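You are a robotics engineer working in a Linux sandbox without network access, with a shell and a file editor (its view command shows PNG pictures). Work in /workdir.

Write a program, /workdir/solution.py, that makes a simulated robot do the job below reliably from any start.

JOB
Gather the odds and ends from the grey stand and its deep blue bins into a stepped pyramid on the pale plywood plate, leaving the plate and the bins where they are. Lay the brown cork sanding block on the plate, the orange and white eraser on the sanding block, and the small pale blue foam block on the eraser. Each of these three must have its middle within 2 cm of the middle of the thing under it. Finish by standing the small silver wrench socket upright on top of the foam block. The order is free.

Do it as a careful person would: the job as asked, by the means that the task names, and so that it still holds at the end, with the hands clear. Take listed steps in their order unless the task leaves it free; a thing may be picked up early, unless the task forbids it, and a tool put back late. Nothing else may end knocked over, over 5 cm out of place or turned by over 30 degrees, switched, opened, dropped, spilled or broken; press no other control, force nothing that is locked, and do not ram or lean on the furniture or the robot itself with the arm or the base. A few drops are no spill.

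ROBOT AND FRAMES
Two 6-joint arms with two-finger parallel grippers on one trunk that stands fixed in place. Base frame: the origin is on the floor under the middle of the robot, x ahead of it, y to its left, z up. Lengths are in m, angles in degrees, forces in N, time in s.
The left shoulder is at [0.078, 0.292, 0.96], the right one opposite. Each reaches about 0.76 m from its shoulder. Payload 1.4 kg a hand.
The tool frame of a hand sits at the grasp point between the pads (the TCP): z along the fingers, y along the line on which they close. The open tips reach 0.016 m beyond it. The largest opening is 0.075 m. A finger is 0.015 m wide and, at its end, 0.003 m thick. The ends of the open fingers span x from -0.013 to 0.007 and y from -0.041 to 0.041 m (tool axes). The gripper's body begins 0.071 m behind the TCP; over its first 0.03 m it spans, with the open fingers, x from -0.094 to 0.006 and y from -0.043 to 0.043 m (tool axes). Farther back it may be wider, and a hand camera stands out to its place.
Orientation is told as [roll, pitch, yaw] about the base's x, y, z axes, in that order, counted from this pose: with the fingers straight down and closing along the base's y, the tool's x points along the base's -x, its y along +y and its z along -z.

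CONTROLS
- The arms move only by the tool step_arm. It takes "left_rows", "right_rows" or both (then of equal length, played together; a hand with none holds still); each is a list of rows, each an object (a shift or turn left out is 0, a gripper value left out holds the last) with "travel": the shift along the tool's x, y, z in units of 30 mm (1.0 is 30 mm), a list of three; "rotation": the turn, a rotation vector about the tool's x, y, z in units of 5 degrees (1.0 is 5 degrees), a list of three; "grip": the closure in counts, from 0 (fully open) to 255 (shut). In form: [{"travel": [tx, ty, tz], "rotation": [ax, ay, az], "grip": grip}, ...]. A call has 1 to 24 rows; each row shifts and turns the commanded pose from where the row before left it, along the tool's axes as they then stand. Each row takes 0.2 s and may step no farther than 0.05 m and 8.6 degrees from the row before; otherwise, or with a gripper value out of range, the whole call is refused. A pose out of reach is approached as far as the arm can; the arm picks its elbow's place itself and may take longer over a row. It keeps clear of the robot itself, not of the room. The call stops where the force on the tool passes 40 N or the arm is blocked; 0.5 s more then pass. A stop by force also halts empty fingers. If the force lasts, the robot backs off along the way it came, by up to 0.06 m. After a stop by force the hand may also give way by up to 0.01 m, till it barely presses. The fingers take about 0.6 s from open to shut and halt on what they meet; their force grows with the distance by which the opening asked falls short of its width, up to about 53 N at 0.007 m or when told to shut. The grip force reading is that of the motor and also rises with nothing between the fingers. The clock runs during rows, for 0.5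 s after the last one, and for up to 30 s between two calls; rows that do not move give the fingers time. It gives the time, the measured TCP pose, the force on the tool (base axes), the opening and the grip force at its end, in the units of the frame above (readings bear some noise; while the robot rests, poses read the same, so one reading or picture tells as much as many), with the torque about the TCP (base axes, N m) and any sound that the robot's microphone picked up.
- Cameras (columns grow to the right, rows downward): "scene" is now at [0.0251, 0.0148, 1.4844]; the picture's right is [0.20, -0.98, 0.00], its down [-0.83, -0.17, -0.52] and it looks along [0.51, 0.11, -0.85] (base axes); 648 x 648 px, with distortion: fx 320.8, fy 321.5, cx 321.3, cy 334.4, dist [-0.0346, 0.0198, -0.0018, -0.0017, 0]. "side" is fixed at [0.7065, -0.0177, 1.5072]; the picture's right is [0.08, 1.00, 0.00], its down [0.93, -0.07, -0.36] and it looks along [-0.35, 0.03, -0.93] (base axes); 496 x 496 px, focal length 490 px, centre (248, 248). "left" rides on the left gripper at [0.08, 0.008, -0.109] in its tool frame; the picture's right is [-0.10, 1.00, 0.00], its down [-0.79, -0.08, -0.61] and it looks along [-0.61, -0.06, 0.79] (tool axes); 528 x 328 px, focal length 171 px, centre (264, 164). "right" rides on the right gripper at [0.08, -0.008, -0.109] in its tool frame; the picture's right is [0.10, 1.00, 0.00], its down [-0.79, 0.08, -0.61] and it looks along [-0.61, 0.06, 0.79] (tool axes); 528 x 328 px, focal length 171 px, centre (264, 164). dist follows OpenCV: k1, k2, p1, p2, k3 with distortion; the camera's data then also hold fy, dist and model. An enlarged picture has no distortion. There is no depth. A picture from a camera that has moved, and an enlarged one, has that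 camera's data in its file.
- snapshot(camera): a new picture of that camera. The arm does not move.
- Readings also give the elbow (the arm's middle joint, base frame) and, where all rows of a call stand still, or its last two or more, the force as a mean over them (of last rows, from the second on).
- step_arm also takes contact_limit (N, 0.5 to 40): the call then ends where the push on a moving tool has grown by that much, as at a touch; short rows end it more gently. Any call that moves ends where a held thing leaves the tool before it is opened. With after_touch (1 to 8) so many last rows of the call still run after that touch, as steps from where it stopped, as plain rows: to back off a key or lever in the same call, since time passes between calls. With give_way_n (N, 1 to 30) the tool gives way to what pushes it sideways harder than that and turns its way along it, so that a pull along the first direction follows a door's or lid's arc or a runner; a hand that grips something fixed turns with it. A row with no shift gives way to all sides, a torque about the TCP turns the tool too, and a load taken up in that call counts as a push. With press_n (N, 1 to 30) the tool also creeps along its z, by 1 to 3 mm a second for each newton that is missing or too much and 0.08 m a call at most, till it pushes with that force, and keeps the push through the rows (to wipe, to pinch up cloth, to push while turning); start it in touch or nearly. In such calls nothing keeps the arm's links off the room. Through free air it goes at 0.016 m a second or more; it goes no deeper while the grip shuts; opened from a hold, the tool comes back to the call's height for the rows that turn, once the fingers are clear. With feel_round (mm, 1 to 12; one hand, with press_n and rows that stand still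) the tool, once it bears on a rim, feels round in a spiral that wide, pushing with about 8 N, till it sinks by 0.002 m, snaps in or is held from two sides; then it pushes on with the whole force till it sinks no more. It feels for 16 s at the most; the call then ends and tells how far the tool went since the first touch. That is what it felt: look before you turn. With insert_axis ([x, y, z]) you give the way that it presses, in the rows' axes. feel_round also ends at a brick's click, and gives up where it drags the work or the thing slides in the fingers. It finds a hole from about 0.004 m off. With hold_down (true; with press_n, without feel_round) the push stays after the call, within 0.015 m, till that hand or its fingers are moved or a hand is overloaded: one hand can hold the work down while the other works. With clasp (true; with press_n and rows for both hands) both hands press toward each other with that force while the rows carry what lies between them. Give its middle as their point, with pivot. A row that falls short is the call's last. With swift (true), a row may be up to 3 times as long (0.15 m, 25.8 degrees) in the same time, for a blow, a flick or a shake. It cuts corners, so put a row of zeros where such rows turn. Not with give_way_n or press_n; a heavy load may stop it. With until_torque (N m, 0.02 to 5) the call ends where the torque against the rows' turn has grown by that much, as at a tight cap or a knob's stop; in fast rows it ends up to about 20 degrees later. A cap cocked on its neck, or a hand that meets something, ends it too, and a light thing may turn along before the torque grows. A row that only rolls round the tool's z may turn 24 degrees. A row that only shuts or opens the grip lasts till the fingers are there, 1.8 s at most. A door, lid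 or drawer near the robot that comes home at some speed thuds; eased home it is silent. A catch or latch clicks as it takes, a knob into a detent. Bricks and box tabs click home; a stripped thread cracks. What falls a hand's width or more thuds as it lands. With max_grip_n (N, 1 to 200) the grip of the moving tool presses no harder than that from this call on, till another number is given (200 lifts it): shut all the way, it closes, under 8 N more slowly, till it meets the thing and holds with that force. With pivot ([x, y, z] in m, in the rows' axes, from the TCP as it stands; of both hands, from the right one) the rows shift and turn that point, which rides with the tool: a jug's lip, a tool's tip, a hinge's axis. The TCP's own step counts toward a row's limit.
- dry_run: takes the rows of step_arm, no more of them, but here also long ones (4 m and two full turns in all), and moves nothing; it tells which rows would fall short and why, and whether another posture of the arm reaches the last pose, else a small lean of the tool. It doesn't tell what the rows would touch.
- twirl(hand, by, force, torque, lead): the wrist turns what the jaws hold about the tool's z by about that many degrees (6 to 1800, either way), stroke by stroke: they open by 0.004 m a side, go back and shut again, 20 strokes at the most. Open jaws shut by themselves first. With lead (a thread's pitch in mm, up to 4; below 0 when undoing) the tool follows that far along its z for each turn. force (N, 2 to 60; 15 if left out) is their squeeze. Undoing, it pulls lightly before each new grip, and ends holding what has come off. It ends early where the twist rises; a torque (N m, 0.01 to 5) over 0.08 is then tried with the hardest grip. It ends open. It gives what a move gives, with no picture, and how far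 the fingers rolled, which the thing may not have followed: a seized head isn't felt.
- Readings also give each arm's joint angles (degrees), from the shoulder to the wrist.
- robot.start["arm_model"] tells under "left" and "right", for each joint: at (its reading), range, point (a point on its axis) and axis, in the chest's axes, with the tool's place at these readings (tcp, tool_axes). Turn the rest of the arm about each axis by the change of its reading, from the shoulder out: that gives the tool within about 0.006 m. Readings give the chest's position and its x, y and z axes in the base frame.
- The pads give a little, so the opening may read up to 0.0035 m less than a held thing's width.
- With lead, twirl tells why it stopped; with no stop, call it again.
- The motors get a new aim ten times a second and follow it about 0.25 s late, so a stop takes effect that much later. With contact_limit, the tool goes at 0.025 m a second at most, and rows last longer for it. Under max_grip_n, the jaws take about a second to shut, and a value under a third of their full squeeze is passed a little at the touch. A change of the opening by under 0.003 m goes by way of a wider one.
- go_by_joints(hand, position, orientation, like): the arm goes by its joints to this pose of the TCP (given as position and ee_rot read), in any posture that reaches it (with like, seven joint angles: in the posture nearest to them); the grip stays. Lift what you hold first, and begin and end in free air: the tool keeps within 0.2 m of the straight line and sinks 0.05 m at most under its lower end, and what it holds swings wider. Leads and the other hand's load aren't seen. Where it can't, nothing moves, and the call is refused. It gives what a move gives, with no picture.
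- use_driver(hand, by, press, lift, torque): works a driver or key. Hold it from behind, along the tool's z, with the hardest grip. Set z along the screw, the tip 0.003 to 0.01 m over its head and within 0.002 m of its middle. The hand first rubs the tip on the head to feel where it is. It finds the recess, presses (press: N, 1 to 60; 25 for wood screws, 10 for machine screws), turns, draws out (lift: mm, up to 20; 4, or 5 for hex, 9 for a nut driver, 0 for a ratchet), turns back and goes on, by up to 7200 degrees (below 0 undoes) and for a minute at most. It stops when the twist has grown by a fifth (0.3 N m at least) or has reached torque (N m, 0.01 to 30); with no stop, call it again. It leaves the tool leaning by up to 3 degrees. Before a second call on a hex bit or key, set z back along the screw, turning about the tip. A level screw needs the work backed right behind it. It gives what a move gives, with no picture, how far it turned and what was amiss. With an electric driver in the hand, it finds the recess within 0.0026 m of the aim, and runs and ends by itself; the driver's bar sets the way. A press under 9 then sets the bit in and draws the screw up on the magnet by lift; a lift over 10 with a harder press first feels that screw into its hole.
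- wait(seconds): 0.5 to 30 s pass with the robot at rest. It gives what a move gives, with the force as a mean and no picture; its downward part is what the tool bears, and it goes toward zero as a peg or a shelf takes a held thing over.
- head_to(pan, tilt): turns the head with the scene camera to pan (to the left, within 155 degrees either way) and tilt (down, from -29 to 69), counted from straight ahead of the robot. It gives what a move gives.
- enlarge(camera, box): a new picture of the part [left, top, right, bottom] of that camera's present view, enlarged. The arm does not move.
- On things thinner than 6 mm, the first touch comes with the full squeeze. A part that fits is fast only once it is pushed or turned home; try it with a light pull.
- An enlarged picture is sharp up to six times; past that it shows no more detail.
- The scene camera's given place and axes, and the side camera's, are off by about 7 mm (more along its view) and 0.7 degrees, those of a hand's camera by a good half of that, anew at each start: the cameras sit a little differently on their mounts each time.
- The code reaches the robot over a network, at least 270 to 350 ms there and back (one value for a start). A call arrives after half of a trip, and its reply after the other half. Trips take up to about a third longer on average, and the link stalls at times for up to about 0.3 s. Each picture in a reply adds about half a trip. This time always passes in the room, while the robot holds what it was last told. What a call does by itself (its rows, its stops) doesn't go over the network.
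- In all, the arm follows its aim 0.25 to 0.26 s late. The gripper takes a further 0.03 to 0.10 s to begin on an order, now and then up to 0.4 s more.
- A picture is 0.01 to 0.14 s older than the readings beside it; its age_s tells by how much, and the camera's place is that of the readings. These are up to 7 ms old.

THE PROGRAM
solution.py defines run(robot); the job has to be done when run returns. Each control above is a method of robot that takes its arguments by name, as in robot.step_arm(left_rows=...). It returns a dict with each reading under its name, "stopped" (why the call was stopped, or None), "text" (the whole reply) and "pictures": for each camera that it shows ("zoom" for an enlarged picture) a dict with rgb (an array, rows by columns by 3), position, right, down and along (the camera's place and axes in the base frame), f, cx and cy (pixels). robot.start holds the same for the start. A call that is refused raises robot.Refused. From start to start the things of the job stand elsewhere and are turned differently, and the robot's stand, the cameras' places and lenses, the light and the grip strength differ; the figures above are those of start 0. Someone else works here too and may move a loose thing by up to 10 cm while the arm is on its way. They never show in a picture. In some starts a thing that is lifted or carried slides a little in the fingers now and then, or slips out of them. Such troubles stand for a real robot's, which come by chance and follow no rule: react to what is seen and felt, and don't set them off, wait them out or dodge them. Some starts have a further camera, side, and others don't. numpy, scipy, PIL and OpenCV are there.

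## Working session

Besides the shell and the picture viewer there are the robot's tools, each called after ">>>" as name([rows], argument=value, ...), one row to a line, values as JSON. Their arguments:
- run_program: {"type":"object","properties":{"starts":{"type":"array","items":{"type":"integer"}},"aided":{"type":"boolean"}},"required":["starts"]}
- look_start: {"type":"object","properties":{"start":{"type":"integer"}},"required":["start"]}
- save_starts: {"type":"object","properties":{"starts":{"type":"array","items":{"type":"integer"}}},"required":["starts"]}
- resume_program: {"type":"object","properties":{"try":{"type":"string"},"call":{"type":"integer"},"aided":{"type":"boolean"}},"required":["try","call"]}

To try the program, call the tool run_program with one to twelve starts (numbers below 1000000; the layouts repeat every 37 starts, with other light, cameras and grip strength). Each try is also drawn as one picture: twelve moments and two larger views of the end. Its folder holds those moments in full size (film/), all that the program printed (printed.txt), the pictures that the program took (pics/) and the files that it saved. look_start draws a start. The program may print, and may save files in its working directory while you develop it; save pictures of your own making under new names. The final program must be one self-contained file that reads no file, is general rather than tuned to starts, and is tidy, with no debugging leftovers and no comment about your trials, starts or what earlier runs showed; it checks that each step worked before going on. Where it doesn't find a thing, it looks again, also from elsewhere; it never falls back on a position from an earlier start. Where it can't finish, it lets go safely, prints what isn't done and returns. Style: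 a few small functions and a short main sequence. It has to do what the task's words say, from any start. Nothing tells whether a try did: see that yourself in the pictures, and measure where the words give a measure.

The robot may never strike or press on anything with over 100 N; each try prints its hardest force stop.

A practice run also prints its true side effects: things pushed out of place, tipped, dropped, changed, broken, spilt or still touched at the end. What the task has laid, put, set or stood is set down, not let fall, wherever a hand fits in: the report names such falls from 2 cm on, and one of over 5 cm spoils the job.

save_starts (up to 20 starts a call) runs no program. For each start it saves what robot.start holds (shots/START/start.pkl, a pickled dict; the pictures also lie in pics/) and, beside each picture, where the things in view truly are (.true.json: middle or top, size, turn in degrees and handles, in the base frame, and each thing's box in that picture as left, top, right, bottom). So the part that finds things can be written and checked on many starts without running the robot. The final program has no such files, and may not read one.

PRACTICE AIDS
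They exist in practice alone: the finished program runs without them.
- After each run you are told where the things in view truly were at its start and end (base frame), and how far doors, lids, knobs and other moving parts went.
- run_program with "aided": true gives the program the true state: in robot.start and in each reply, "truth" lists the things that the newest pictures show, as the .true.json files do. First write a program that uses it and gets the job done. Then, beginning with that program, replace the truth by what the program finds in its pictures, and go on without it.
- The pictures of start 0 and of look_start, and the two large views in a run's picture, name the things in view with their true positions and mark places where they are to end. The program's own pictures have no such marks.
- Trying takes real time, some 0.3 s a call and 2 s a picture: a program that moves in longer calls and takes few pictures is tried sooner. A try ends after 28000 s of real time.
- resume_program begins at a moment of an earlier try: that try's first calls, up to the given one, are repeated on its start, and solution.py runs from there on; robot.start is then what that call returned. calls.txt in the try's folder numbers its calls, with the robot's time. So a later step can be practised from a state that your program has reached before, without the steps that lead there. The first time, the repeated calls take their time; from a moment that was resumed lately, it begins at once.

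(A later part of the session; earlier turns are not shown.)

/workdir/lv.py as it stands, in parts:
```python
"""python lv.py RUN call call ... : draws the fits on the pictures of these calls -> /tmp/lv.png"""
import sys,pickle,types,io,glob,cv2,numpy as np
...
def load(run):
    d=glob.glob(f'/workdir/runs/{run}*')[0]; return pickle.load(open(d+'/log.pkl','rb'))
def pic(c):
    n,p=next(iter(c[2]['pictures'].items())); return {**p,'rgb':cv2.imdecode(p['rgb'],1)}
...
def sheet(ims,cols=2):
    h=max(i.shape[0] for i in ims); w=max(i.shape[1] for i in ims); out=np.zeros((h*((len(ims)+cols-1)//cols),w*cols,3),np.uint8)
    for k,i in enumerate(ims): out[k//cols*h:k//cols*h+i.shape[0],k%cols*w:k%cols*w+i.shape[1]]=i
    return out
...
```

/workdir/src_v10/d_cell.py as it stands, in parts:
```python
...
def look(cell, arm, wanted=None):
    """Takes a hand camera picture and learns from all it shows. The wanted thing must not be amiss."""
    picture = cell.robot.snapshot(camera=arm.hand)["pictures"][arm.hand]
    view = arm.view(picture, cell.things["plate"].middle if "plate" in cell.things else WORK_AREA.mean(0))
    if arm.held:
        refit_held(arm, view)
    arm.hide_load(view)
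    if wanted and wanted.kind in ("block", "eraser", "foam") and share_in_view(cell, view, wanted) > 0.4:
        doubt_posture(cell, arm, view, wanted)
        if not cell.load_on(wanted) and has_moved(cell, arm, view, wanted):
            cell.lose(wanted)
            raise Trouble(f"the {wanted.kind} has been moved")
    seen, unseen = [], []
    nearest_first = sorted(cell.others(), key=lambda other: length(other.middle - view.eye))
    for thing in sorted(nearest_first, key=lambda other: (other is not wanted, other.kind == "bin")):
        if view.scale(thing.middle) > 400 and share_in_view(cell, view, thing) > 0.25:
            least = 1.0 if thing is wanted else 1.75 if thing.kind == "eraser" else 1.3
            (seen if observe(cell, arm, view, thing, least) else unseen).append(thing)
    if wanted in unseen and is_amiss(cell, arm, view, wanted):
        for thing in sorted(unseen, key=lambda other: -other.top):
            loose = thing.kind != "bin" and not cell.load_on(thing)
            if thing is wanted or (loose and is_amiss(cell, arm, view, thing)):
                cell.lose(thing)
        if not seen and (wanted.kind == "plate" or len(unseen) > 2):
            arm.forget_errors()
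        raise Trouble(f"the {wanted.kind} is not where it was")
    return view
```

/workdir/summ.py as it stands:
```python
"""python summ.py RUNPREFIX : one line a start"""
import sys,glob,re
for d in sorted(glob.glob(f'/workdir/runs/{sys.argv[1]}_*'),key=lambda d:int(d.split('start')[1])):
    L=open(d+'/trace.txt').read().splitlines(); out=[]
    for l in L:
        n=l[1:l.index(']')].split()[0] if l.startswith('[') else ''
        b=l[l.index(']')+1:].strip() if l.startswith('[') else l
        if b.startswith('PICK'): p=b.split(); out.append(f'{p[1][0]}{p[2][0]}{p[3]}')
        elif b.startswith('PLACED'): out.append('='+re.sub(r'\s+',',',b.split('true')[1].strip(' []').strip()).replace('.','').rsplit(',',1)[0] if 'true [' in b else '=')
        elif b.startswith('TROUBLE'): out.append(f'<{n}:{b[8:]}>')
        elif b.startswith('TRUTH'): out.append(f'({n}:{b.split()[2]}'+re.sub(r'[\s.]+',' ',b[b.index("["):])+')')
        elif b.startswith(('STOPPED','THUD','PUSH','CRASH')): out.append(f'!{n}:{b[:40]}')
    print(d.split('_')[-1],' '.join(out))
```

>>> run_program(starts=[117,118,119,120,121,122,123,124,125,126,127,128], aided=true)

```text
start 117: the program ran to its end; ended at 191 s after 99 calls; force stops 0; side effects: none; picture: runs/042_start117/film.png
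truly, at the start (base frame, m): sanding block middle [0.557, -0.113, 0.615], turned 180.0 degrees; plywood hatch blank middle [0.352, -0.027, 0.606], turned 164.0 degrees; eraser middle [0.387, 0.211, 0.61], turned 180.0 degrees; foam offcut middle [0.557, 0.191, 0.615], turned 180.0 degrees; wrench socket middle [0.411, -0.176, 0.614], turned -128.0 degrees; tubing bin middle [0.387, 0.211, 0.662], turned 180.0 degrees; spares bin middle [0.557, 0.211, 0.662], turned 180.0 degrees; maroon dust sheet middle [0.296, 0.452, 0.67], its own corners [[0.616, 0.487, 0.37], [-0.012, 0.472, 0.392], [-0.037, 0.44, 0.469], [0.619, 0.423, 0.493]], 8% lying open
truly, at the end (base frame, m): sanding block middle [0.352, -0.026, 0.627], turned 163.0 degrees; plywood hatch blank middle [0.352, -0.027, 0.606], turned 164.0 degrees; eraser middle [0.352, -0.028, 0.648], turned 163.0 degrees; foam offcut middle [0.351, -0.03, 0.664], turned 148.0 degrees; wrench socket middle [0.353, -0.029, 0.689], turned -121.0 degrees
The stack stands.

start 118: the program ran to its end; ended at 289 s after 124 calls; force stops 0; side effects: none; picture: runs/042_start118/film.png
truly, at the start (base frame, m): sanding block middle [0.506, -0.472, 0.615], turned 135.0 degrees; plywood hatch blank middle [0.375, -0.268, 0.606], turned 121.0 degrees; eraser middle [0.489, -0.058, 0.61], turned 135.0 degrees; foam offcut middle [0.595, -0.192, 0.615], turned 135.0 degrees; wrench socket middle [0.309, -0.322, 0.614], turned -137.0 degrees; tubing bin middle [0.489, -0.058, 0.662], turned 135.0 degrees; maroon dust sheet middle [0.599, 0.18, 0.67], its own corners [[0.851, -0.027, 0.372], [0.395, 0.406, 0.382], [0.34, 0.4, 0.484], [0.806, -0.065, 0.492]], 7% lying open; spares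 bin middle [0.61, -0.178, 0.662], turned 135.0 degrees
truly, at the end (base frame, m): sanding block middle [0.373, -0.268, 0.627], turned 121.0 degrees; plywood hatch blank middle [0.375, -0.268, 0.606], turned 121.0 degrees; eraser middle [0.377, -0.268, 0.648], turned 122.0 degrees; foam offcut middle [0.382, -0.266, 0.664], turned 138.0 degrees; wrench socket middle [0.38, -0.267, 0.689], turned -133.0 degrees
the fingers did not close on the foam
The stack stands.

start 119: the program ran to its end; ended at 217 s after 110 calls; force stops 0; side effects: none; picture: runs/042_start119/film.png
truly, at the start (base frame, m): sanding block middle [0.648, -0.02, 0.615], turned 180.0 degrees; plywood hatch blank middle [0.476, 0.058, 0.606], turned -174.0 degrees; eraser middle [0.387, 0.258, 0.61], turned 180.0 degrees; foam offcut middle [0.557, 0.238, 0.615], turned 180.0 degrees; wrench socket middle [0.521, -0.058, 0.614], turned -128.0 degrees; tubing bin middle [0.387, 0.258, 0.662], turned 180.0 degrees; spares bin middle [0.557, 0.258, 0.662], turned 180.0 degrees; maroon dust sheet middle [0.297, 0.501, 0.67], its own corners [[0.621, 0.532, 0.372], [-0.008, 0.516, 0.382], [-0.042, 0.474, 0.484], [0.616, 0.474, 0.492]], 7% lying open
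truly, at the end (base frame, m): sanding block middle [0.477, 0.06, 0.627], turned -174.0 degrees; plywood hatch blank middle [0.476, 0.058, 0.606], turned -174.0 degrees; eraser middle [0.477, 0.06, 0.648], turned -174.0 degrees; foam offcut middle [0.477, 0.059, 0.664], turned 6.0 degrees; wrench socket middle [0.48, 0.059, 0.689], turned -97.0 degrees
The stack stands.

start 120: the program ran to its end; ended at 249 s after 113 calls; force stops 0; side effects: eraser tipped; picture: runs/042_start120/film.png
truly, at the start (base frame, m): sanding block middle [0.687, 0.093, 0.615], turned -180.0 degrees; plywood hatch blank middle [0.388, 0.068, 0.606], turned 106.0 degrees; eraser middle [0.437, 0.305, 0.61], turned -180.0 degrees; foam offcut middle [0.607, 0.285, 0.615], turned -180.0 degrees; wrench socket middle [0.534, 0.009, 0.614], turned -35.0 degrees; tubing bin middle [0.437, 0.305, 0.662], turned -180.0 degrees; maroon dust sheet middle [0.346, 0.501, 0.67], its own corners [[0.671, 0.533, 0.372], [0.042, 0.516, 0.382], [0.007, 0.474, 0.484], [0.665, 0.474, 0.492]], 7% lying open; spares bin middle [0.607, 0.305, 0.662], turned -180.0 degrees
truly, at the end (base frame, m): sanding block middle [0.393, 0.062, 0.627], turned 121.0 degrees; plywood hatch blank middle [0.388, 0.068, 0.606], turned 106.0 degrees; eraser middle [0.393, 0.062, 0.648], turned -59.0 degrees; foam offcut middle [0.392, 0.062, 0.664], turned -54.0 degrees; wrench socket middle [0.393, 0.061, 0.689], turned -43.0 degrees
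the left arm stopped: stopped in row 9 (left hand): the held thing left the tool; the commanded pose is now the measured one
the eraser has slipped out of the fingers
The stack stands.

start 121: the program ran to its end; ended at 219 s after 109 calls; force stops 0; side effects: none; picture: runs/042_start121/film.png
truly, at the start (base frame, m): sanding block middle [0.609, 0.027, 0.615], turned 180.0 degrees; plywood hatch blank middle [0.458, 0.102, 0.606], turned -109.0 degrees; eraser middle [0.437, 0.327, 0.61], turned 180.0 degrees; foam offcut middle [0.607, 0.307, 0.615], turned 180.0 degrees; wrench socket middle [0.5, -0.08, 0.614], turned 92.0 degrees; tubing bin middle [0.437, 0.327, 0.662], turned 180.0 degrees; maroon dust sheet middle [0.347, 0.501, 0.67], its own corners [[0.671, 0.532, 0.372], [0.042, 0.516, 0.382], [0.008, 0.474, 0.484], [0.666, 0.474, 0.492]], 7% lying open; spares bin middle [0.607, 0.327, 0.662], turned 180.0 degrees
truly, at the end (base frame, m): sanding block middle [0.461, 0.103, 0.627], turned -109.0 degrees; plywood hatch blank middle [0.458, 0.102, 0.606], turned -109.0 degrees; eraser middle [0.464, 0.098, 0.648], turned -109.0 degrees; foam offcut middle [0.465, 0.098, 0.664], turned -109.0 degrees; wrench socket middle [0.465, 0.098, 0.689], turned 137.0 degrees
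The stack stands.

start 122: the program ran to its end; ended at 242 s after 119 calls; force stops 0; side effects: none; picture: runs/042_start122/film.png
truly, at the start (base frame, m): sanding block middle [0.674, -0.02, 0.615], turned 180.0 degrees; plywood hatch blank middle [0.471, -0.115, 0.606], turned -86.0 degrees; eraser middle [0.437, 0.152, 0.61], turned 180.0 degrees; foam offcut middle [0.607, 0.132, 0.615], turned 180.0 degrees; wrench socket middle [0.394, -0.185, 0.614], turned -35.0 degrees; tubing bin middle [0.437, 0.152, 0.662], turned 180.0 degrees; spares bin middle [0.607, 0.152, 0.662], turned 180.0 degrees; maroon dust sheet middle [0.347, 0.501, 0.67], its own corners [[0.671, 0.532, 0.372], [0.042, 0.516, 0.382], [0.008, 0.474, 0.484], [0.666, 0.474, 0.492]], 7% lying open
truly, at the end (base frame, m): sanding block middle [0.476, -0.104, 0.627], turned -89.0 degrees; plywood hatch blank middle [0.471, -0.115, 0.606], turned -86.0 degrees; eraser middle [0.477, -0.108, 0.648], turned -86.0 degrees; foam offcut middle [0.481, -0.11, 0.664], turned -100.0 degrees; wrench socket middle [0.481, -0.11, 0.689], turned -27.0 degrees
The stack stands.

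start 123: the program ran to its end; ended at 200 s after 102 calls; force stops 0; side effects: none; picture: runs/042_start123/film.png
truly, at the start (base frame, m): sanding block middle [0.648, 0.032, 0.615], turned 180.0 degrees; plywood hatch blank middle [0.526, -0.059, 0.606], turned -89.0 degrees; eraser middle [0.387, 0.245, 0.61], turned 180.0 degrees; foam offcut middle [0.557, 0.225, 0.615], turned 180.0 degrees; wrench socket middle [0.33, -0.039, 0.614], turned 6.0 degrees; tubing bin middle [0.387, 0.245, 0.662], turned 180.0 degrees; spares bin middle [0.557, 0.245, 0.662], turned 180.0 degrees; maroon dust sheet middle [0.297, 0.501, 0.67], its own corners [[0.621, 0.532, 0.372], [-0.008, 0.516, 0.382], [-0.042, 0.474, 0.484], [0.616, 0.474, 0.492]], 7% lying open
truly, at the end (base frame, m): sanding block middle [0.527, -0.057, 0.627], turned 90.0 degrees; plywood hatch blank middle [0.526, -0.059, 0.606], turned -89.0 degrees; eraser middle [0.529, -0.061, 0.648], turned -92.0 degrees; foam offcut middle [0.531, -0.064, 0.664], turned -107.0 degrees; wrench socket middle [0.532, -0.066, 0.689], turned -66.0 degrees
The stack stands.

start 124: the program ran to its end; ended at 194 s after 103 calls; force stops 0; side effects: none; picture: runs/042_start124/film.png
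truly, at the start (base frame, m): sanding block middle [0.561, -0.043, 0.615], turned -180.0 degrees; plywood hatch blank middle [0.49, 0.05, 0.606], turned -177.0 degrees; eraser middle [0.387, 0.236, 0.61], turned -180.0 degrees; foam offcut middle [0.557, 0.216, 0.615], turned -180.0 degrees; wrench socket middle [0.33, -0.06, 0.614], turned -170.0 degrees; tubing bin middle [0.387, 0.236, 0.662], turned -180.0 degrees; spares bin middle [0.557, 0.236, 0.662], turned -180.0 degrees; maroon dust sheet middle [0.296, 0.501, 0.67], its own corners [[0.621, 0.533, 0.372], [-0.008, 0.516, 0.382], [-0.043, 0.474, 0.484], [0.615, 0.474, 0.492]], 7% lying open
truly, at the end (base frame, m): sanding block middle [0.491, 0.053, 0.627], turned -147.0 degrees; plywood hatch blank middle [0.49, 0.05, 0.606], turned -177.0 degrees; eraser middle [0.497, 0.052, 0.648], turned -177.0 degrees; foam offcut middle [0.502, 0.051, 0.664], turned -177.0 degrees; wrench socket middle [0.5, 0.049, 0.689], turned -179.0 degrees; tubing bin middle [0.387, 0.236, 0.662], turned 180.0 degrees
The stack stands.

start 125: the program ran to its end; ended at 215 s after 107 calls; force stops 0; side effects: none; picture: runs/042_start125/film.png
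truly, at the start (base frame, m): sanding block middle [0.672, -0.074, 0.615], turned 180.0 degrees; plywood hatch blank middle [0.383, -0.071, 0.606], turned -5.0 degrees; eraser middle [0.337, 0.266, 0.61], turned 180.0 degrees; foam offcut middle [0.507, 0.246, 0.615], turned 180.0 degrees; wrench socket middle [0.518, -0.1, 0.614], turned -80.0 degrees; tubing bin middle [0.337, 0.266, 0.662], turned 180.0 degrees; spares bin middle [0.507, 0.266, 0.662], turned 180.0 degrees; maroon dust sheet middle [0.247, 0.501, 0.67], its own corners [[0.571, 0.532, 0.372], [-0.058, 0.516, 0.382], [-0.092, 0.474, 0.484], [0.566, 0.474, 0.492]], 7% lying open
truly, at the end (base frame, m): sanding block middle [0.382, -0.069, 0.627], turned 146.0 degrees; plywood hatch blank middle [0.383, -0.071, 0.606], turned -5.0 degrees; eraser middle [0.381, -0.068, 0.648], turned 147.0 degrees; foam offcut middle [0.382, -0.07, 0.664], turned 146.0 degrees; wrench socket middle [0.384, -0.07, 0.689], turned -71.0 degrees
the block is not where it was
The stack stands.

start 126: the program ran to its end; ended at 196 s after 105 calls; force stops 0; side effects: none; picture: runs/042_start126/film.png
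truly, at the start (base frame, m): sanding block middle [0.572, -0.16, 0.615], turned 180.0 degrees; plywood hatch blank middle [0.395, -0.042, 0.606], turned 169.0 degrees; eraser middle [0.355, 0.15, 0.61], turned 180.0 degrees; foam offcut middle [0.525, 0.13, 0.615], turned 180.0 degrees; wrench socket middle [0.4, -0.197, 0.614], turned -118.0 degrees; tubing bin middle [0.355, 0.15, 0.662], turned 180.0 degrees; spares bin middle [0.525, 0.15, 0.662], turned 180.0 degrees; maroon dust sheet middle [0.296, 0.452, 0.67], its own corners [[0.617, 0.487, 0.369], [-0.014, 0.472, 0.392], [-0.037, 0.441, 0.468], [0.619, 0.422, 0.493]], 8% lying open
truly, at the end (base frame, m): sanding block middle [0.399, -0.043, 0.627], turned -176.0 degrees; plywood hatch blank middle [0.395, -0.042, 0.606], turned 169.0 degrees; eraser middle [0.4, -0.043, 0.648], turned -176.0 degrees; foam offcut middle [0.4, -0.041, 0.664], turned -177.0 degrees; wrench socket middle [0.402, -0.042, 0.689], turned -114.0 degrees
The stack stands.

start 127: the program ran to its end; ended at 203 s after 100 calls; force stops 0; side effects: none; picture: runs/042_start127/film.png
truly, at the start (base frame, m): sanding block middle [0.563, 0.036, 0.615], turned -180.0 degrees; plywood hatch blank middle [0.309, 0.064, 0.606], turned 32.0 degrees; eraser middle [0.337, 0.275, 0.61], turned -180.0 degrees; foam offcut middle [0.507, 0.255, 0.615], turned -180.0 degrees; wrench socket middle [0.416, -0.045, 0.614], turned 86.0 degrees; tubing bin middle [0.337, 0.275, 0.662], turned -180.0 degrees; spares bin middle [0.507, 0.275, 0.662], turned -180.0 degrees; maroon dust sheet middle [0.246, 0.501, 0.67], its own corners [[0.571, 0.533, 0.372], [-0.058, 0.516, 0.382], [-0.093, 0.474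, 0.484], [0.565, 0.474, 0.492]], 7% lying open; blue parts bin middle [0.736, 0.28, 0.637], turned -169.0 degrees; spanner middle [0.738, 0.265, 0.608], turned -92.0 degrees
truly, at the end (base frame, m): sanding block middle [0.308, 0.063, 0.627], turned -133.0 degrees; plywood hatch blank middle [0.309, 0.064, 0.606], turned 32.0 degrees; eraser middle [0.311, 0.061, 0.648], turned -133.0 degrees; foam offcut middle [0.31, 0.06, 0.664], turned 47.0 degrees; wrench socket middle [0.31, 0.061, 0.689], turned 81.0 degrees; tubing bin middle [0.337, 0.275, 0.662], turned 180.0 degrees
The stack stands.

start 128: the program ran to its end; ended at 263 s after 119 calls; force stops 0; side effects: none; picture: runs/042_start128/film.png
truly, at the start (base frame, m): sanding block middle [0.698, 0.001, 0.615], turned 180.0 degrees; plywood hatch blank middle [0.509, -0.016, 0.606], turned -82.0 degrees; eraser middle [0.4, 0.2, 0.61], turned 180.0 degrees; foam offcut middle [0.57, 0.18, 0.615], turned 180.0 degrees; wrench socket middle [0.607, -0.099, 0.614], turned -103.0 degrees; tubing bin middle [0.4, 0.2, 0.662], turned 180.0 degrees; spares bin middle [0.57, 0.2, 0.662], turned 180.0 degrees; maroon dust sheet middle [0.347, 0.501, 0.67], its own corners [[0.671, 0.532, 0.372], [0.042, 0.516, 0.382], [0.008, 0.474, 0.484], [0.666, 0.474, 0.492]], 7% lying open
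truly, at the end (base frame, m): sanding block middle [0.517, -0.018, 0.627], turned -86.0 degrees; plywood hatch blank middle [0.509, -0.016, 0.606], turned -82.0 degrees; eraser middle [0.517, -0.019, 0.648], turned 109.0 degrees; foam offcut middle [0.523, -0.018, 0.664], turned -68.0 degrees; wrench socket middle [0.521, -0.016, 0.689], turned -105.0 degrees
the foam has been moved
The stack stands.
```

```bash
cd /workdir && python summ.py 042
```

```text
start117 br0.1 =0,1 el0.9 =0,-2 fl0.7 (64:foam[2 0 2 ] tilt 0) =-1,-2 sr0.0 =2,1
start118 br0.3 =-2,0 er1.2 (39:eraser[-2 -3 0 ] tilt 0) =4,0 fr5.1 (56:foam[59 49 0 ] tilt 0) <60:the fingers did not close on the foam> !65:PUSH foam right y-105 p-14 r30 [-24.5 -1 (76:foam[20 19 0 ] tilt 0) fr2.5 =5,2 sr0.1 =-2,-1
start119 br1.0 =1,2 el0.9 (43:eraser[ 1 -3 0 ] tilt 0) =0,0 fl0.7 =0,-1 sr0.7 =3,0
start120 bl1.8 =5,-6 el1.3 !39:STOPPED stopped in row 9 (left hand): th <39:the left arm stopped: stopped in row 9 (left hand): the held thing left the tool; the commanded pose is now the measured one> el2.6 (53:eraser[-1 -3 0 ] tilt 180) =-2,1 fl2.0 =-1,0 sl0.9 =1,-1
start121 br1.2 =3,1 el1.2 (47:eraser[ 1 -2 0 ] tilt 0) =3,-5 fl2.0 (76:foam[3 0 1 ] tilt 3) =0,-1 sr0.8 =0,0
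start122 br4.6 (21:block[9 9 2 ] tilt 4) =5,11 el4.1 =1,-4 fl2.6 (81:foam[1 1 3 ] tilt 7) =3,-3 sr0.0 =0,0
start123 bl1.6 =1,2 el4.0 (43:eraser[2 0 0 ] tilt 0) =2,-5 fl1.1 =2,-2 sr0.3 =1,-2
start124 br1.3 =1,3 el1.3 (40:eraser[ 1 -3 0 ] tilt 0) =4,0 fl0.8 (63:foam[3 0 0 ] tilt 0) =4,-2 sl0.1 (94:eraser[ 2 -1 0 ] tilt 0) (94:foam[ 2 0 -1 ] tilt 1) =-2,-2
start125 br2.0 (7:block[-10 61 0 ] tilt 0) <8:the block is not where it was> br2.8 =-1,2 el1.3 (43:eraser[ 1 -2 0 ] tilt 0) =-1,1 fl0.5 =1,-2 sr0.1 =2,0
start126 br0.8 (17:block[ 1 -2 0 ] tilt 0) =4,-1 el1.0 =0,0 fl0.8 =0,2 sr0.0 =2,-1
start127 bl0.7 =-1,-1 el1.7 =3,-2 fl0.4 (60:foam[3 1 0 ] tilt 0) =-1,-1 sr0.0 =0,1
start128 br4.1 =8,-2 el2.3 (41:eraser[ 1 -3 0 ] tilt 0) =0,-1 fl1.1 (62:foam[ -8 -64 0 ] tilt 0) (63:foam[ 0 -2 0 ] tilt 0) <63:the foam has been moved> fl2.4 (79:foam[-5 -2 1 ] tilt 1) =6,1 sr1.3 =-2,2
```

```bash
cd /workdir && grep -h -A12 "PICK eraser" runs/042_*/trace.txt | grep " plan" | cut -c12-80; python t75.py 042_start120 033_start112; python - <<'EOF'
import lv,cv2,numpy as np
calls,fits=lv.load('042_start120')
ns=[n for n,c in enumerate(calls) if c[0] in('snapshot','enlarge') and 28<n<56]; print([(n,calls[n][0]) for n in ns])
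ims=[]
for n in ns[:9]:
    i=np.ascontiguousarray(lv.pic(calls[n])['rgb'][...,::-1])
    i=cv2.resize(i[:230,110:420],None,fx=1.4,fy=1.4,interpolation=cv2.INTER_CUBIC) if calls[n][0]=='snapshot' else cv2.resize(i,(322,322))
    cv2.putText(i,str(n),(4,16),0,.6,(0,255,255),2); ims.append(i)
cv2.imwrite('/tmp/lv.png',lv.sheet(ims,3))
EOF
```

```text
  plan 0.9 w52 y0 p8 r0 [25.1 -0.  13.7]
  plan 1.1 w52 y-45 p4 r-0 [24.2 -0.  13.5]
  plan 1.2 w52 y0 p8 r-0 [25.1 -0.  13.7]
  plan 1.3 w52 y0 p8 r-0 [25.  -0.  13.7]
  plan 2.7 w36 y111 p-12 r0 [ 9.3  0.2 15.2]
  plan 1.4 w52 y1 p8 r0 [25.  -0.  13.7]
  plan 2.9 w71 y-91 p36 r0 [  0.  -10.5  12.9]
  plan 3.2 w71 y-90 p32 r0 [ 0.  -9.8 13.3]
  plan 1.3 w52 y0 p8 r0 [25.  -0.  13.7]
  plan 1.2 w52 y-5 p8 r0 [25.  -0.4 13.7]
  plan 1.0 w52 y1 p8 r3 [25.   0.6 13.7]
  plan 1.8 w52 y1 p4 r0 [24.2 -0.  13.5]
  plan 2.7 w52 y1 p16 r-0 [26.7 -0.  13.8]
runs/042_start120 call 39 stopped in row 9 ( of 15 grip call 37 t since 4.7 w 0.0212 F 22.2 False
  grip at [415. 304. 624.] [0.8, -9.0, -4.5]  from [417. 303. 674.]  stop [419. 204. 773.] [0.8, -9.0, -30.5]
   eraser [437. 304. 610.] 179.0 -> [466. 253. 610.] 127.0 tilt 180
runs/033_start112 call 44 stopped in row 6 ( of 6 grip call 43 t since 2.4 w 0.0212 F 22.7 False
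  grip at [414. 223. 625.] [-1.4, -11.5, 1.6]  from [414. 223. 625.]  stop [413. 223. 680.] [-1.5, -11.2, 1.8]
[(30, 'snapshot'), (32, 'snapshot'), (34, 'snapshot'), (36, 'snapshot'), (42, 'enlarge'), (43, 'enlarge'), (46, 'snapshot'), (48, 'snapshot'), (50, 'snapshot'), (52, 'snapshot')]
```

View /tmp/lv.png

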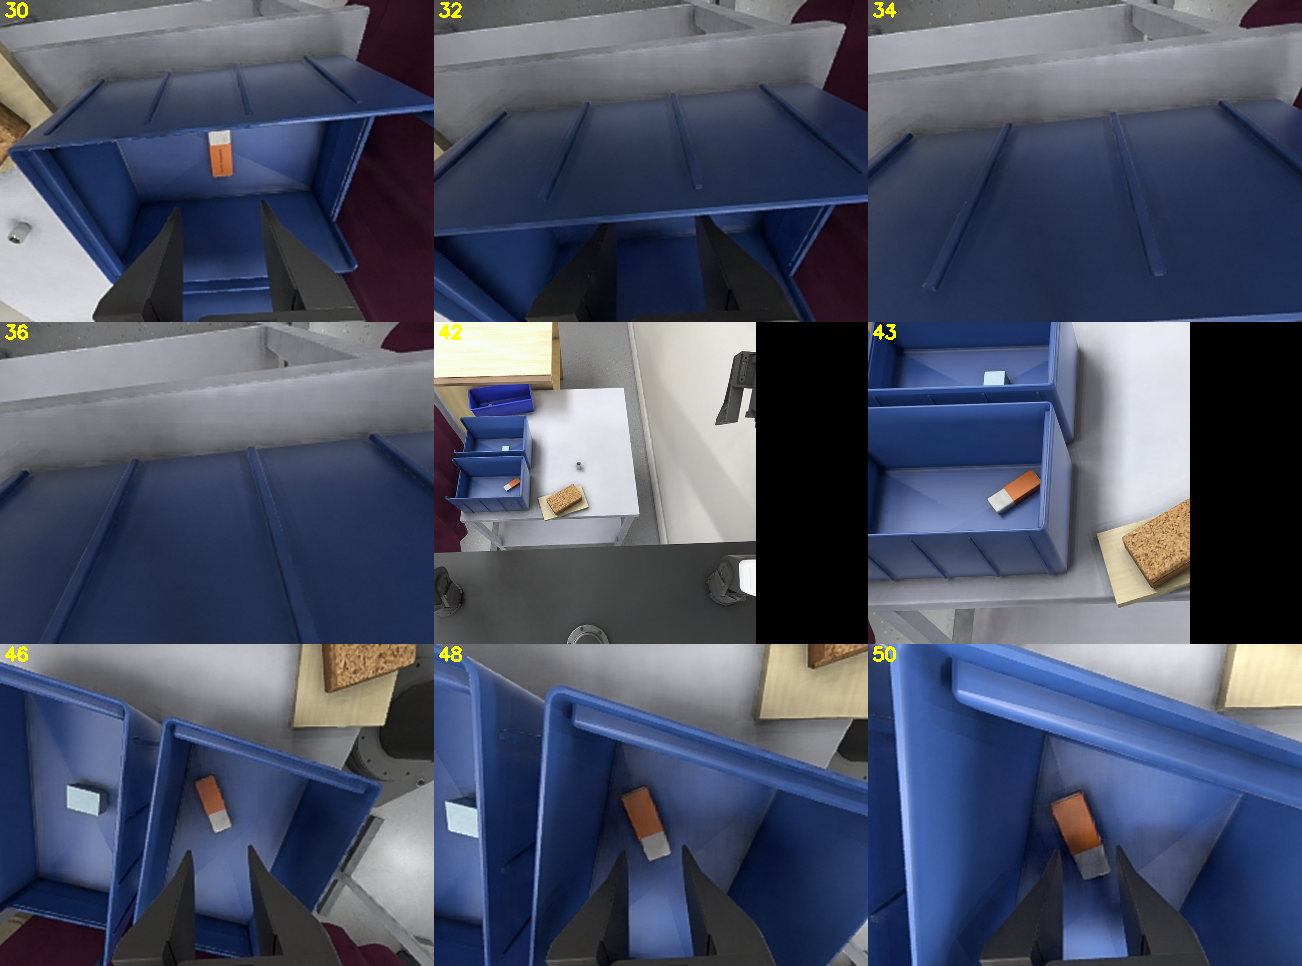

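```bash
cd /workdir; ls; wc -l src/*.py; cat build.sh
```

```text
base.py
base2.py
build.sh
cal.pkl
clr.py
col.py
collect6.py
dev.py
dry1.py
ed1.py
ed10.py
ed11.py
ed12.py
ed13.py
ed14.py
ed15.py
ed16.py
ed17.py
ed18.py
ed19.py
ed2.py
ed20.py
ed21.py
ed22.py
ed23.py
ed24.py
ed25.py
ed26.py
ed27.py
ed3.py
ed4.py
ed5.py
ed6.py
ed7.py
ed8.py
ed9.py
exp1.py
exp2.py
exp3.py
exp4.py
final_v9.py
fr1.py
fr2.py
kin.py
lv.py
manh.py
o1.txt
o2.txt
ov.py
pics
plan0.py
raw.py
rep.py
room1.py
room2.py
room3.py
runs
shots
sk1.py
sk2.py
sk3.py
sk4.py
solution.py
src
src_old
src_v1
src_v10
src_v2
src_v3
src_v4
src_v5
src_v6
src_v7
src_v8
src_v9
start0
summ.py
t1.py
t10.py
t11.py
t12.py
t13.py
t14.py
t15.py
t16.py
t17.py
t18.py
t19.py
t2.py
t20.py
t21.py
t22.py
t23.py
t24.py
t25.py
t26.py
t27.py
t28.py
t29.py
t3.py
t30.py
t31.py
t32.py
t33.py
t34.py
t35.py
t36.py
t37.py
t38.py
t39.py
t4.py
t40.py
t41.py
t42.py
t43.py
t44.py
t45.py
t46.py
t47.py
t48.py
t49.py
t5.py
t50.py
t51.py
t52.py
t53.py
t54.py
t55.py
t56.py
t57.py
t58.py
t59.py
t6.py
t60.py
t61.py
t62.py
t63.py
t64.py
t65.py
t66.py
t67.py
t68.py
t69.py
t7.py
t70.py
t71.py
t72.py
t73.py
t74.py
t75.py
t76.py
t77.py
t8.py
t9.py
tail.py
tail_exp.py
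tail_exp2.py
tail_resume.py
tools.py
tools_edit.py
tru.py
zoomv.py
  345 src/a_base.py
  229 src/b_view.py
  307 src/c_arm.py
  314 src/d_cell.py
  335 src/e_plan.py
  385 src/f_work.py
 1915 total
#!/bin/bash
cd /workdir; cat src/*.py > solution.py; [ "$1" = final ] || cat tail.py >> solution.py; python -c "import solution" && wc -l solution.py
```

```bash
cd /workdir; cat src/e_plan.py
```

```text
# ---------------------------------------------------------------- planning

Grip = namedtuple("Grip", "pose contact forward width cost")
Plan = namedtuple("Plan", "cost arm opening grasp release")  # the tool in the thing's frame; the thing at its goal
NO_PLAN = Plan(np.inf, None, None, None, None)
GRIP_FORCE = {"block": 50, "eraser": 25, "foam": 20, "socket": 30}


def points_along(*path):
    return np.vstack([np.linspace(a, b, int(length(np.subtract(b, a)) / 0.005) + 2) for a, b in zip(path, path[1:])])


@functools.lru_cache(maxsize=32)
def finger_points(opening):
    """Points on the long inner edges of the fingers, which sweep in as they close."""
    fingers = Fingers(opening, pose_of()).corners
    return np.vstack([points_along(*edge[1:]) for finger in fingers for edge in finger[::2]])


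@functools.lru_cache(maxsize=32)
def hand_points(arm, opening):
    """Points on the edges of fingers, body, motor and camera in the tool frame."""
    parts = [arm.mount[:3, 3] + (0.007, 0, -0.017) + 0.012 * grid(*[(-1, 0, 1)] * 3) @ arm.mount[:3, :3].T,
             points_along((-0.014, 0, -0.121), (0.08, 0, -0.121)), points_along((-0.09, 0, -0.09), (-0.09, 0, -0.125))]
    for (inner, back, tip, front), side in zip(Fingers(opening, pose_of()).corners, (1, -1)):
        parts += [points_along(*back), points_along(*front), points_along(back[4], front[4]),
                  points_along(inner[0], tip[0]), inner[1:2], tip[1:2],
                  points_along(back[5] * (1, 0, 1), back[5]), points_along(front[5] * (1, 0, 1), front[5]),
                  *(points_along((-0.094, side * 0.043, z), (0.006, side * 0.043, z)) for z in (-0.071, -0.095)),
                  points_along((-0.044, side * 0.031, -0.095), (-0.044, side * 0.031, -0.2))]
    return np.vstack(parts)


def obstacles(cell, but=None):
    return cell.boxes(but) + cell.bounds()


def yaw_of(axes):
    """The heading of the x axis or, if that stands steeply, of the y axis."""
    return np.degrees(np.arctan2(*axes[1::-1, 0 if abs(axes[2, 0]) < 0.7 else 1]))


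def crowding(poses, points, boxes):
    """Cost of coming near boxes: the fingertips need 3 mm, the rest of the hand 14 mm."""
    wanted = np.float32(np.interp(-points[:, 2], (-0.012, 0.045), (0.003, 0.014)))
    room = (distance_to(boxes, np.float32(apply(poses, points))) / wanted).reshape(len(poses), -1).min(1)
    return np.where(room > 0.1, 10 * (1 - np.minimum(room, 1)) ** 2, np.inf)


def strain(arm, poses):
    """Cost of working near the arm's limits, at these poses and on the way down to them."""
    cost, steep = np.full(poses.shape[:-2], np.inf), poses[..., 2, 2] < -0.45
    margin = np.minimum(arm.margin(poses[steep]), arm.margin(raised(poses[steep], 0.13)) + 3)
    swing = length(poses[steep][:, :3, 1] - arm.pose()[:3, 1])
    cost[steep] = np.where(margin > 0, 3 * ramp(margin, 16, 0) ** 2 + 0.15 * swing + arm.dread(poses[steep]), np.inf)
    return cost


def blind_way(cell, arm, thing, poses):
    """How much of the way down to these poses a bin's wall hides the thing from the hand's camera."""
    walls = [box for other in cell.bins if other.covers(thing.middle, 0.1) for box in other.boxes()]
    eyes = (poses @ arm.mount)[..., None, :3, 3] + np.outer(np.arange(0.01, 0.16, 0.02), UP)
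    return 0.02 * hidden_by(walls, thing.middle, eyes.reshape(-1, 3)).reshape(eyes.shape[:-1]).sum(-1)


def grip_places(thing, reach):
    """How far from its middle a thing of this half length may be gripped, and the costs."""
    play = reach - 0.011
    shifts = np.linspace(-play, play, 2 * int(play / 0.0095) + 1) if play > 0.0095 else [0.0]
    end = {0.006 - reach: 2.5} if thing.kind in ("eraser", "foam") else {}
    return {**{shift: (shift / 0.035) ** 2 for shift in shifts}, **end}


def grips_on(thing):
    """Ways to hold a thing squarely as it lies."""
    upright = thing.kind == "socket" and abs(thing.pose[2, 2]) > 0.7
    for heading in about(2, np.arange(0, 360, 15) if upright else yaw_of(thing.pose) + np.arange(0, 360, 90)):
        forward, width = heading[:, 0], 2 * thing.extent(heading[:, 1])
        places = grip_places(thing, thing.extent(forward)) if width < WIDEST - 0.008 else {}
        for pitch, (shift, cost) in itertools.product(range(-44, 57, 4), places.items()):
            axes, slope = heading @ about(1, -pitch) @ FINGERS_DOWN, np.radians(pitch)
            sunk = (grip_depth(thing) - 0.008 * abs(np.sin(slope))) / 2
            contact = np.r_[(thing.middle + shift * forward)[:2], thing.top - sunk]
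            pad = np.array([-0.003, 0, 0.016]) - np.array([0.1, 0, 1]) * sunk / np.cos(slope)
            cost += (pitch / (25 if upright else 45)) ** 2
            yield Grip(pose_of(contact - axes @ pad, axes), contact, forward, width, cost)


def grip_depth(thing):
    return min(0.65 * (thing.top - thing.foot) + 0.001, 0.025)


def leaning_grasps(thing, grip, opening):
    """The grip rolled, turned or made shallower, as beside a wall; the closing fingers square the thing."""
    roll, yaw, lift = grid(np.arange(-18, 19, 3), (-24, -16, -8, -4, 0, 4, 8, 16, 24), (0, 0.005)).T
    slant, depth = np.abs(np.sin(np.radians(roll))) / 2, grip_depth(thing)
    lift += np.maximum(0, opening * slant - (thing.top - thing.foot - depth - 0.001))
    bite = depth - lift - grip.width * slant
    leans = about(2, yaw) @ turn(np.radians(roll)[:, None] * grip.forward)
    poses = pose_of(grip.contact + lift[:, None] * UP, leans) @ pose_of(-grip.contact) @ grip.pose
    costs = (roll / 10) ** 2 + (yaw / 13) ** 2 + 100 * lift + 4 * ramp(bite, 0.007, 0.003) ** 2
    return poses[bite > 0.003], costs[bite > 0.003]


def openings_for(width):
    """How far the fingers may open round a thing, and the cost of leaving it little room."""
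    return {min(WIDEST, width + 2 * play): cost for play, cost in ((0.0045, 1.0), (0.007, 0.4), (0.015, 0.0))}


class Goal:
    """Where a thing is to be set down: in the middle of another thing, or at a spot on the stand."""

    def __init__(self, support=None, base=None, spot=None):
        self.support, self.base, self.spot = support, base, spot

    @property
    def middle(self):
        """The middle of the support, drawn inward where that overhangs the base on which it lies."""
        if not self.base:
            return self.support.middle if self.support else self.spot
        offset = (self.support.middle - self.base.middle) @ self.base.pose[:3, :3]
        safe = np.maximum(self.base.half - 0.011, 0)
        overhang = np.clip(offset - np.clip(offset, -safe, safe), -0.006, 0.006)
        return self.support.middle - self.base.pose[:3, :3] @ overhang / 2

    @property
    def level(self):
        return self.support.top if self.support else STAND_TOP

    def pose(self, kind, axes):
        """The thing's pose there for axes relative to the support."""
        axes = about(2, yaw_of(self.support.pose) if self.support else 0) @ axes
        foot = np.r_[self.middle[:2], self.level]
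        return pose_of(foot + np.multiply.outer(np.abs(axes[..., 2, :]) @ SIZES[kind] / 2, UP), axes)

    def turns(self, kind):
        """The ways in which the thing may lie there, and their costs: flat and in line is best."""
        sides, yaws = SIDES[:2 if self.support else RESTS[kind][-1] + 2], np.arange(0, 360, 15)
        askew = np.abs(np.sin(np.radians(yaws))) * (0.0 if kind == "socket" or not self.support else 0.8)
        costs = askew[:, None] + np.array([0.0, 2.0, 6.0, 6.0, 6.0, 6.0])[:len(sides)]
        return (about(2, yaws)[:, None] @ sides).reshape(-1, 3, 3), costs.ravel()


class Lean(Goal):
    """A spot at which a thing that stood on edge is set down so aslant that it sinks flat."""

    def turns(self, kind):
        axes = about(2, np.arange(0, 360, 15))[:, None] @ about(0, np.array([-45, 45]))
        return axes.reshape(-1, 3, 3), np.zeros(axes.size // 9)


def cheapest(poses, costs, *shapes):
    """Cost and index of the best pose, counting the worst crowding of the shapes, each (points, boxes)."""
    best, order = (np.inf, 0), np.argsort(costs)
    for batch in np.split(order, (8, 32, 96)):
        batch = batch[costs[batch] < best[0]]
        if len(batch):
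            crowded = np.max([crowding(poses[batch], *shape) for shape in shapes], 0)
            best = min(best, *zip(costs[batch] + crowded, batch))
    return best


def releasing(kind, goal, axes, holds):
    """Tool poses that set a thing down with the tool at `holds` in its frame, and its fall if the tips stick out."""
    poses = goal.pose(kind, axes) @ holds
    tips = apply(poses, grid(FINGER[0, 1:3], (-0.02, 0.02), FINGER[:1, 0]))
    falls = np.maximum(goal.level + 0.002 - tips[..., 2].min(-1), 0)
    return raised(poses, falls[..., None]), falls


def release_options(arm, kind, goal, holds):
    """Tool poses for all the ways in which the thing may lie at the goal, and their costs."""
    axes, costs = goal.turns(kind)
    poses, falls = releasing(kind, goal, axes, holds[..., None, :, :])
    return poses, costs + strain(arm, poses) + np.where(falls < 0.015, 600 * falls, np.inf)


class Planner:
    """Finds how one of these arms can take a thing, as it now lies, to a goal in one grip."""

    def __init__(self, cell, thing, arms):
        self.thing, self.arms, self.grips = thing, arms, list(grips_on(thing))
        self.to_thing = np.linalg.inv(thing.pose)
        self.holds = self.to_thing @ np.array([grip.pose for grip in self.grips])
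        self.everything, self.others = obstacles(cell), obstacles(cell, thing)
        self.cell, self.grasps = cell, {}

    def grasp(self, arm, k, opening):
        """Cost and pose of the best way to get the fingers round the thing for a grip."""
        if (arm, k, opening) not in self.grasps:
            poses, costs = leaning_grasps(self.thing, self.grips[k], opening)
            costs += strain(arm, poses) + (blind_way(self.cell, arm, self.thing, poses) / 0.11) ** 2
            cost, index = cheapest(poses, costs, (hand_points(arm, opening), self.everything),
                                   (finger_points(self.grips[k].width), self.others))
            self.grasps[arm, k, opening] = cost, self.to_thing @ poses[index]
        return self.grasps[arm, k, opening]

    def easiest(self, limit):
        """The least cost of gripping the thing at all, if that is under the limit."""
        best_first = sorted(enumerate(self.grips), key=lambda item: item[1].cost)
        for arm, (k, grip) in itertools.product(self.arms, best_first):
            for opening, tight in openings_for(grip.width).items():
                if grip.cost + tight < limit:
                    limit = min(limit, grip.cost + tight + self.grasp(arm, k, opening)[0])
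        return limit

    def plan(self, goal):
        best, options = NO_PLAN, []
        for arm in self.arms:
            releases, costs = release_options(arm, self.thing.kind, goal, self.holds)
            options += [(grip.cost + tight + costs[k], arm, k, opening, releases[k])
                        for k, grip in enumerate(self.grips) for opening, tight in openings_for(grip.width).items()]
        for costs, arm, k, opening, releases in sorted(options, key=lambda option: option[0].min()):
            if costs.min() >= best.cost:
                break
            cost, grasp = self.grasp(arm, k, opening)
            if cost + costs.min() < best.cost:
                cost, index = cheapest(releases, cost + costs, (hand_points(arm, opening), self.others),
                                       (finger_points(self.grips[k].width), self.others))
                if cost < best.cost:
                    axes = goal.turns(self.thing.kind)[0][index]
                    best = Plan(cost, arm, opening, grasp, goal.pose(self.thing.kind, axes))
        return best


def free_spots(cell, thing, near):
    """Goals on clear parts of the stand, those near a point first."""
    spots = apply(cell.stand.pose, grid(*(np.arange(-reach, reach, 0.01) for reach in cell.stand.half[:2] - 0.07), [0]))
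    spots[:, 2] = STAND_TOP
    spots = spots[distance_to(cell.boxes(thing, 0.02), np.float32(spots)) > thing.half.max()]
    spots = spots[cell.ground("plate", spots) == STAND_TOP]
    while len(spots):
        spot = spots[np.argmin(length(spots - near))]
        spots = spots[length(spots - spot) > 0.06]
        yield Goal(spot=spot)


def plan_route(cell, planner, goal):
    """The first leg of the best way to the goal: straight there or, to grip anew, by way of the stand."""
    thing, plan = planner.thing, planner.plan(goal) if goal else NO_PLAN
    cost, route = plan.cost, (plan, goal)
    for count, stop in enumerate(free_spots(cell, thing, cell.things["plate"].middle) if cost > 4.5 else ()):
        if count >= (8 if cost < np.inf else 20):
            break
        stop = Lean(spot=stop.spot) if thing.on_edge else stop
        first = planner.plan(stop)
        if first.cost + 1.5 < cost:
            lying = stop.pose(thing.kind, about(2, yaw_of(first.release))) if thing.on_edge else first.release
            with supposing(thing, lying):
                total = first.cost + 1.5 + (Planner(cell, thing, cell.arms).plan(goal).cost if goal else 0.0)
            if total < cost:
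                cost, route = total, (first, stop)
    return route


@contextlib.contextmanager
def supposing(thing, pose):
    lying, thing.pose = thing.pose, pose
    yield
    thing.pose = lying


def room_round(cell, thing, pose):
    """How far the thing at this pose is from the others, and from the walls of the bin that it is in."""
    points = np.float32(apply(pose, grid((-1, 1), (-1, 1), (-1, 1)) * thing.half))
    rooms = [distance_to(cell.boxes(thing), points)]
    for other in cell.bins:
        outside = distance_to([(other.pose, other.half + UP)], points)
        rooms.append(-outside - BIN_WALL if other.covers(thing.middle) else outside)
    return np.min(rooms)


def pushes_on(cell, thing):
    """Straight pushes with a fingertip that does not slide: its start, its end, and where the thing ends."""
    inertia = (np.sum(thing.half ** 2) - thing.extent(UP) ** 2) / 3.5
    least = min(0.003, room_round(cell, thing, thing.pose) - 0.002)
    sides = yaw_of(thing.pose) + np.arange(0, 360, 90)
    for yaw, along, slant in grid(sides, np.linspace(-0.8, 0.8, 5), (-35, -18, 0, 18, 35)):
        (inward, sideways, _), step = about(2, yaw).T, 0.005 * about(2, yaw + slant)[:, 0]
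        point = thing.middle - inward * thing.extent(inward) + along * sideways * thing.extent(sideways)
        pose, start = thing.pose, point - 0.012 * inward
        for count in range(1, 15):
            offset = point - pose[:3, 3]
            spin = np.degrees(np.cross(offset, step)[2] / (inertia + offset @ offset))
            pose = pose_of(point + step, about(2, spin)) @ pose_of(-point) @ pose
            point, slant = point + step, slant - spin
            if abs(slant) > 45 or room_round(cell, thing, pose) < max(least, 0.001):
                break
            if count >= 5 and count % 3 == 2:
                yield start, point - 1.2 * step, pose


def awkwardness(cell, thing, pose):
    """A rough cost for gripping the thing at this pose: how near it is to others, how askew in a bin."""
    askew = sum(np.sin(2 * np.radians(yaw_of(pose) - yaw_of(other.pose))) ** 2
                for other in cell.bins if other.covers(pose[:3, 3]))
    return 6 * ramp(room_round(cell, thing, pose), 0.04, 0.0) ** 2 + 2 * askew


def pushing_poses(cell, thing, arm, start, end):
    """Cost and tool poses, from start to end, of the best way to lead the shut fingertips along a push."""
    yaw, pitch, roll = grid(np.arange(0, 360, 15), np.arange(-36, 49, 12), np.arange(-30, 31, 6)).T
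    axes = about(2, yaw + yaw_of(cell.bins[0].pose)) @ about(0, roll) @ about(1, -pitch) @ FINGERS_DOWN
    height = thing.foot + 0.003 + np.abs(axes[:, 2, :2]) @ (0.0075, 0.004)
    tips = np.linspace(start, end, 3) * (1, 1, 0) + height[:, None, None] * UP
    poses = pose_of(tips - (axes @ (-0.0025, 0, 0.016))[:, None], axes[:, None])
    costs, points = (pitch / 45) ** 2 + (roll / 30) ** 2 + strain(arm, poses).max(1), hand_points(arm, 0.0)
    usable = np.isfinite(costs)
    if usable.any():
        costs[usable] += crowding(poses[usable, 0], points, thing.boxes())
    cost, index = cheapest(poses, costs, (points, obstacles(cell, thing)))
    return cost, poses[index]


def plan_push(cell, thing, limit):
    """An arm and its poses in the thing's frame for a push after which a grip costs less than the limit."""
    pushes = sorted(((awkwardness(cell, thing, push[2]) + 10 * length(push[1] - push[0]), *push)
                     for push in pushes_on(cell, thing)), key=lambda push: push[0])
    best, tried = None, []
    for rough, start, end, pose in pushes[:200]:
        if len(tried) > 8 or rough > limit:
            break
        if any(length(twist_between(pose, other) * (1, 1, 0, 0, 0, 0.03)) < 0.018 for other in tried):
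            continue
        ways = [(*pushing_poses(cell, thing, arm, start, end), arm) for arm in cell.arms]
        cost, poses, arm = min(ways, key=lambda way: way[0])
        if cost / 2 < limit:
            tried.append(pose)
            with supposing(thing, pose):
                total = cost / 2 + Planner(cell, thing, cell.arms).easiest(limit - cost / 2)
            if total < limit - 0.01:
                best, limit = (arm, np.linalg.inv(thing.pose) @ poses), total
    return best
```

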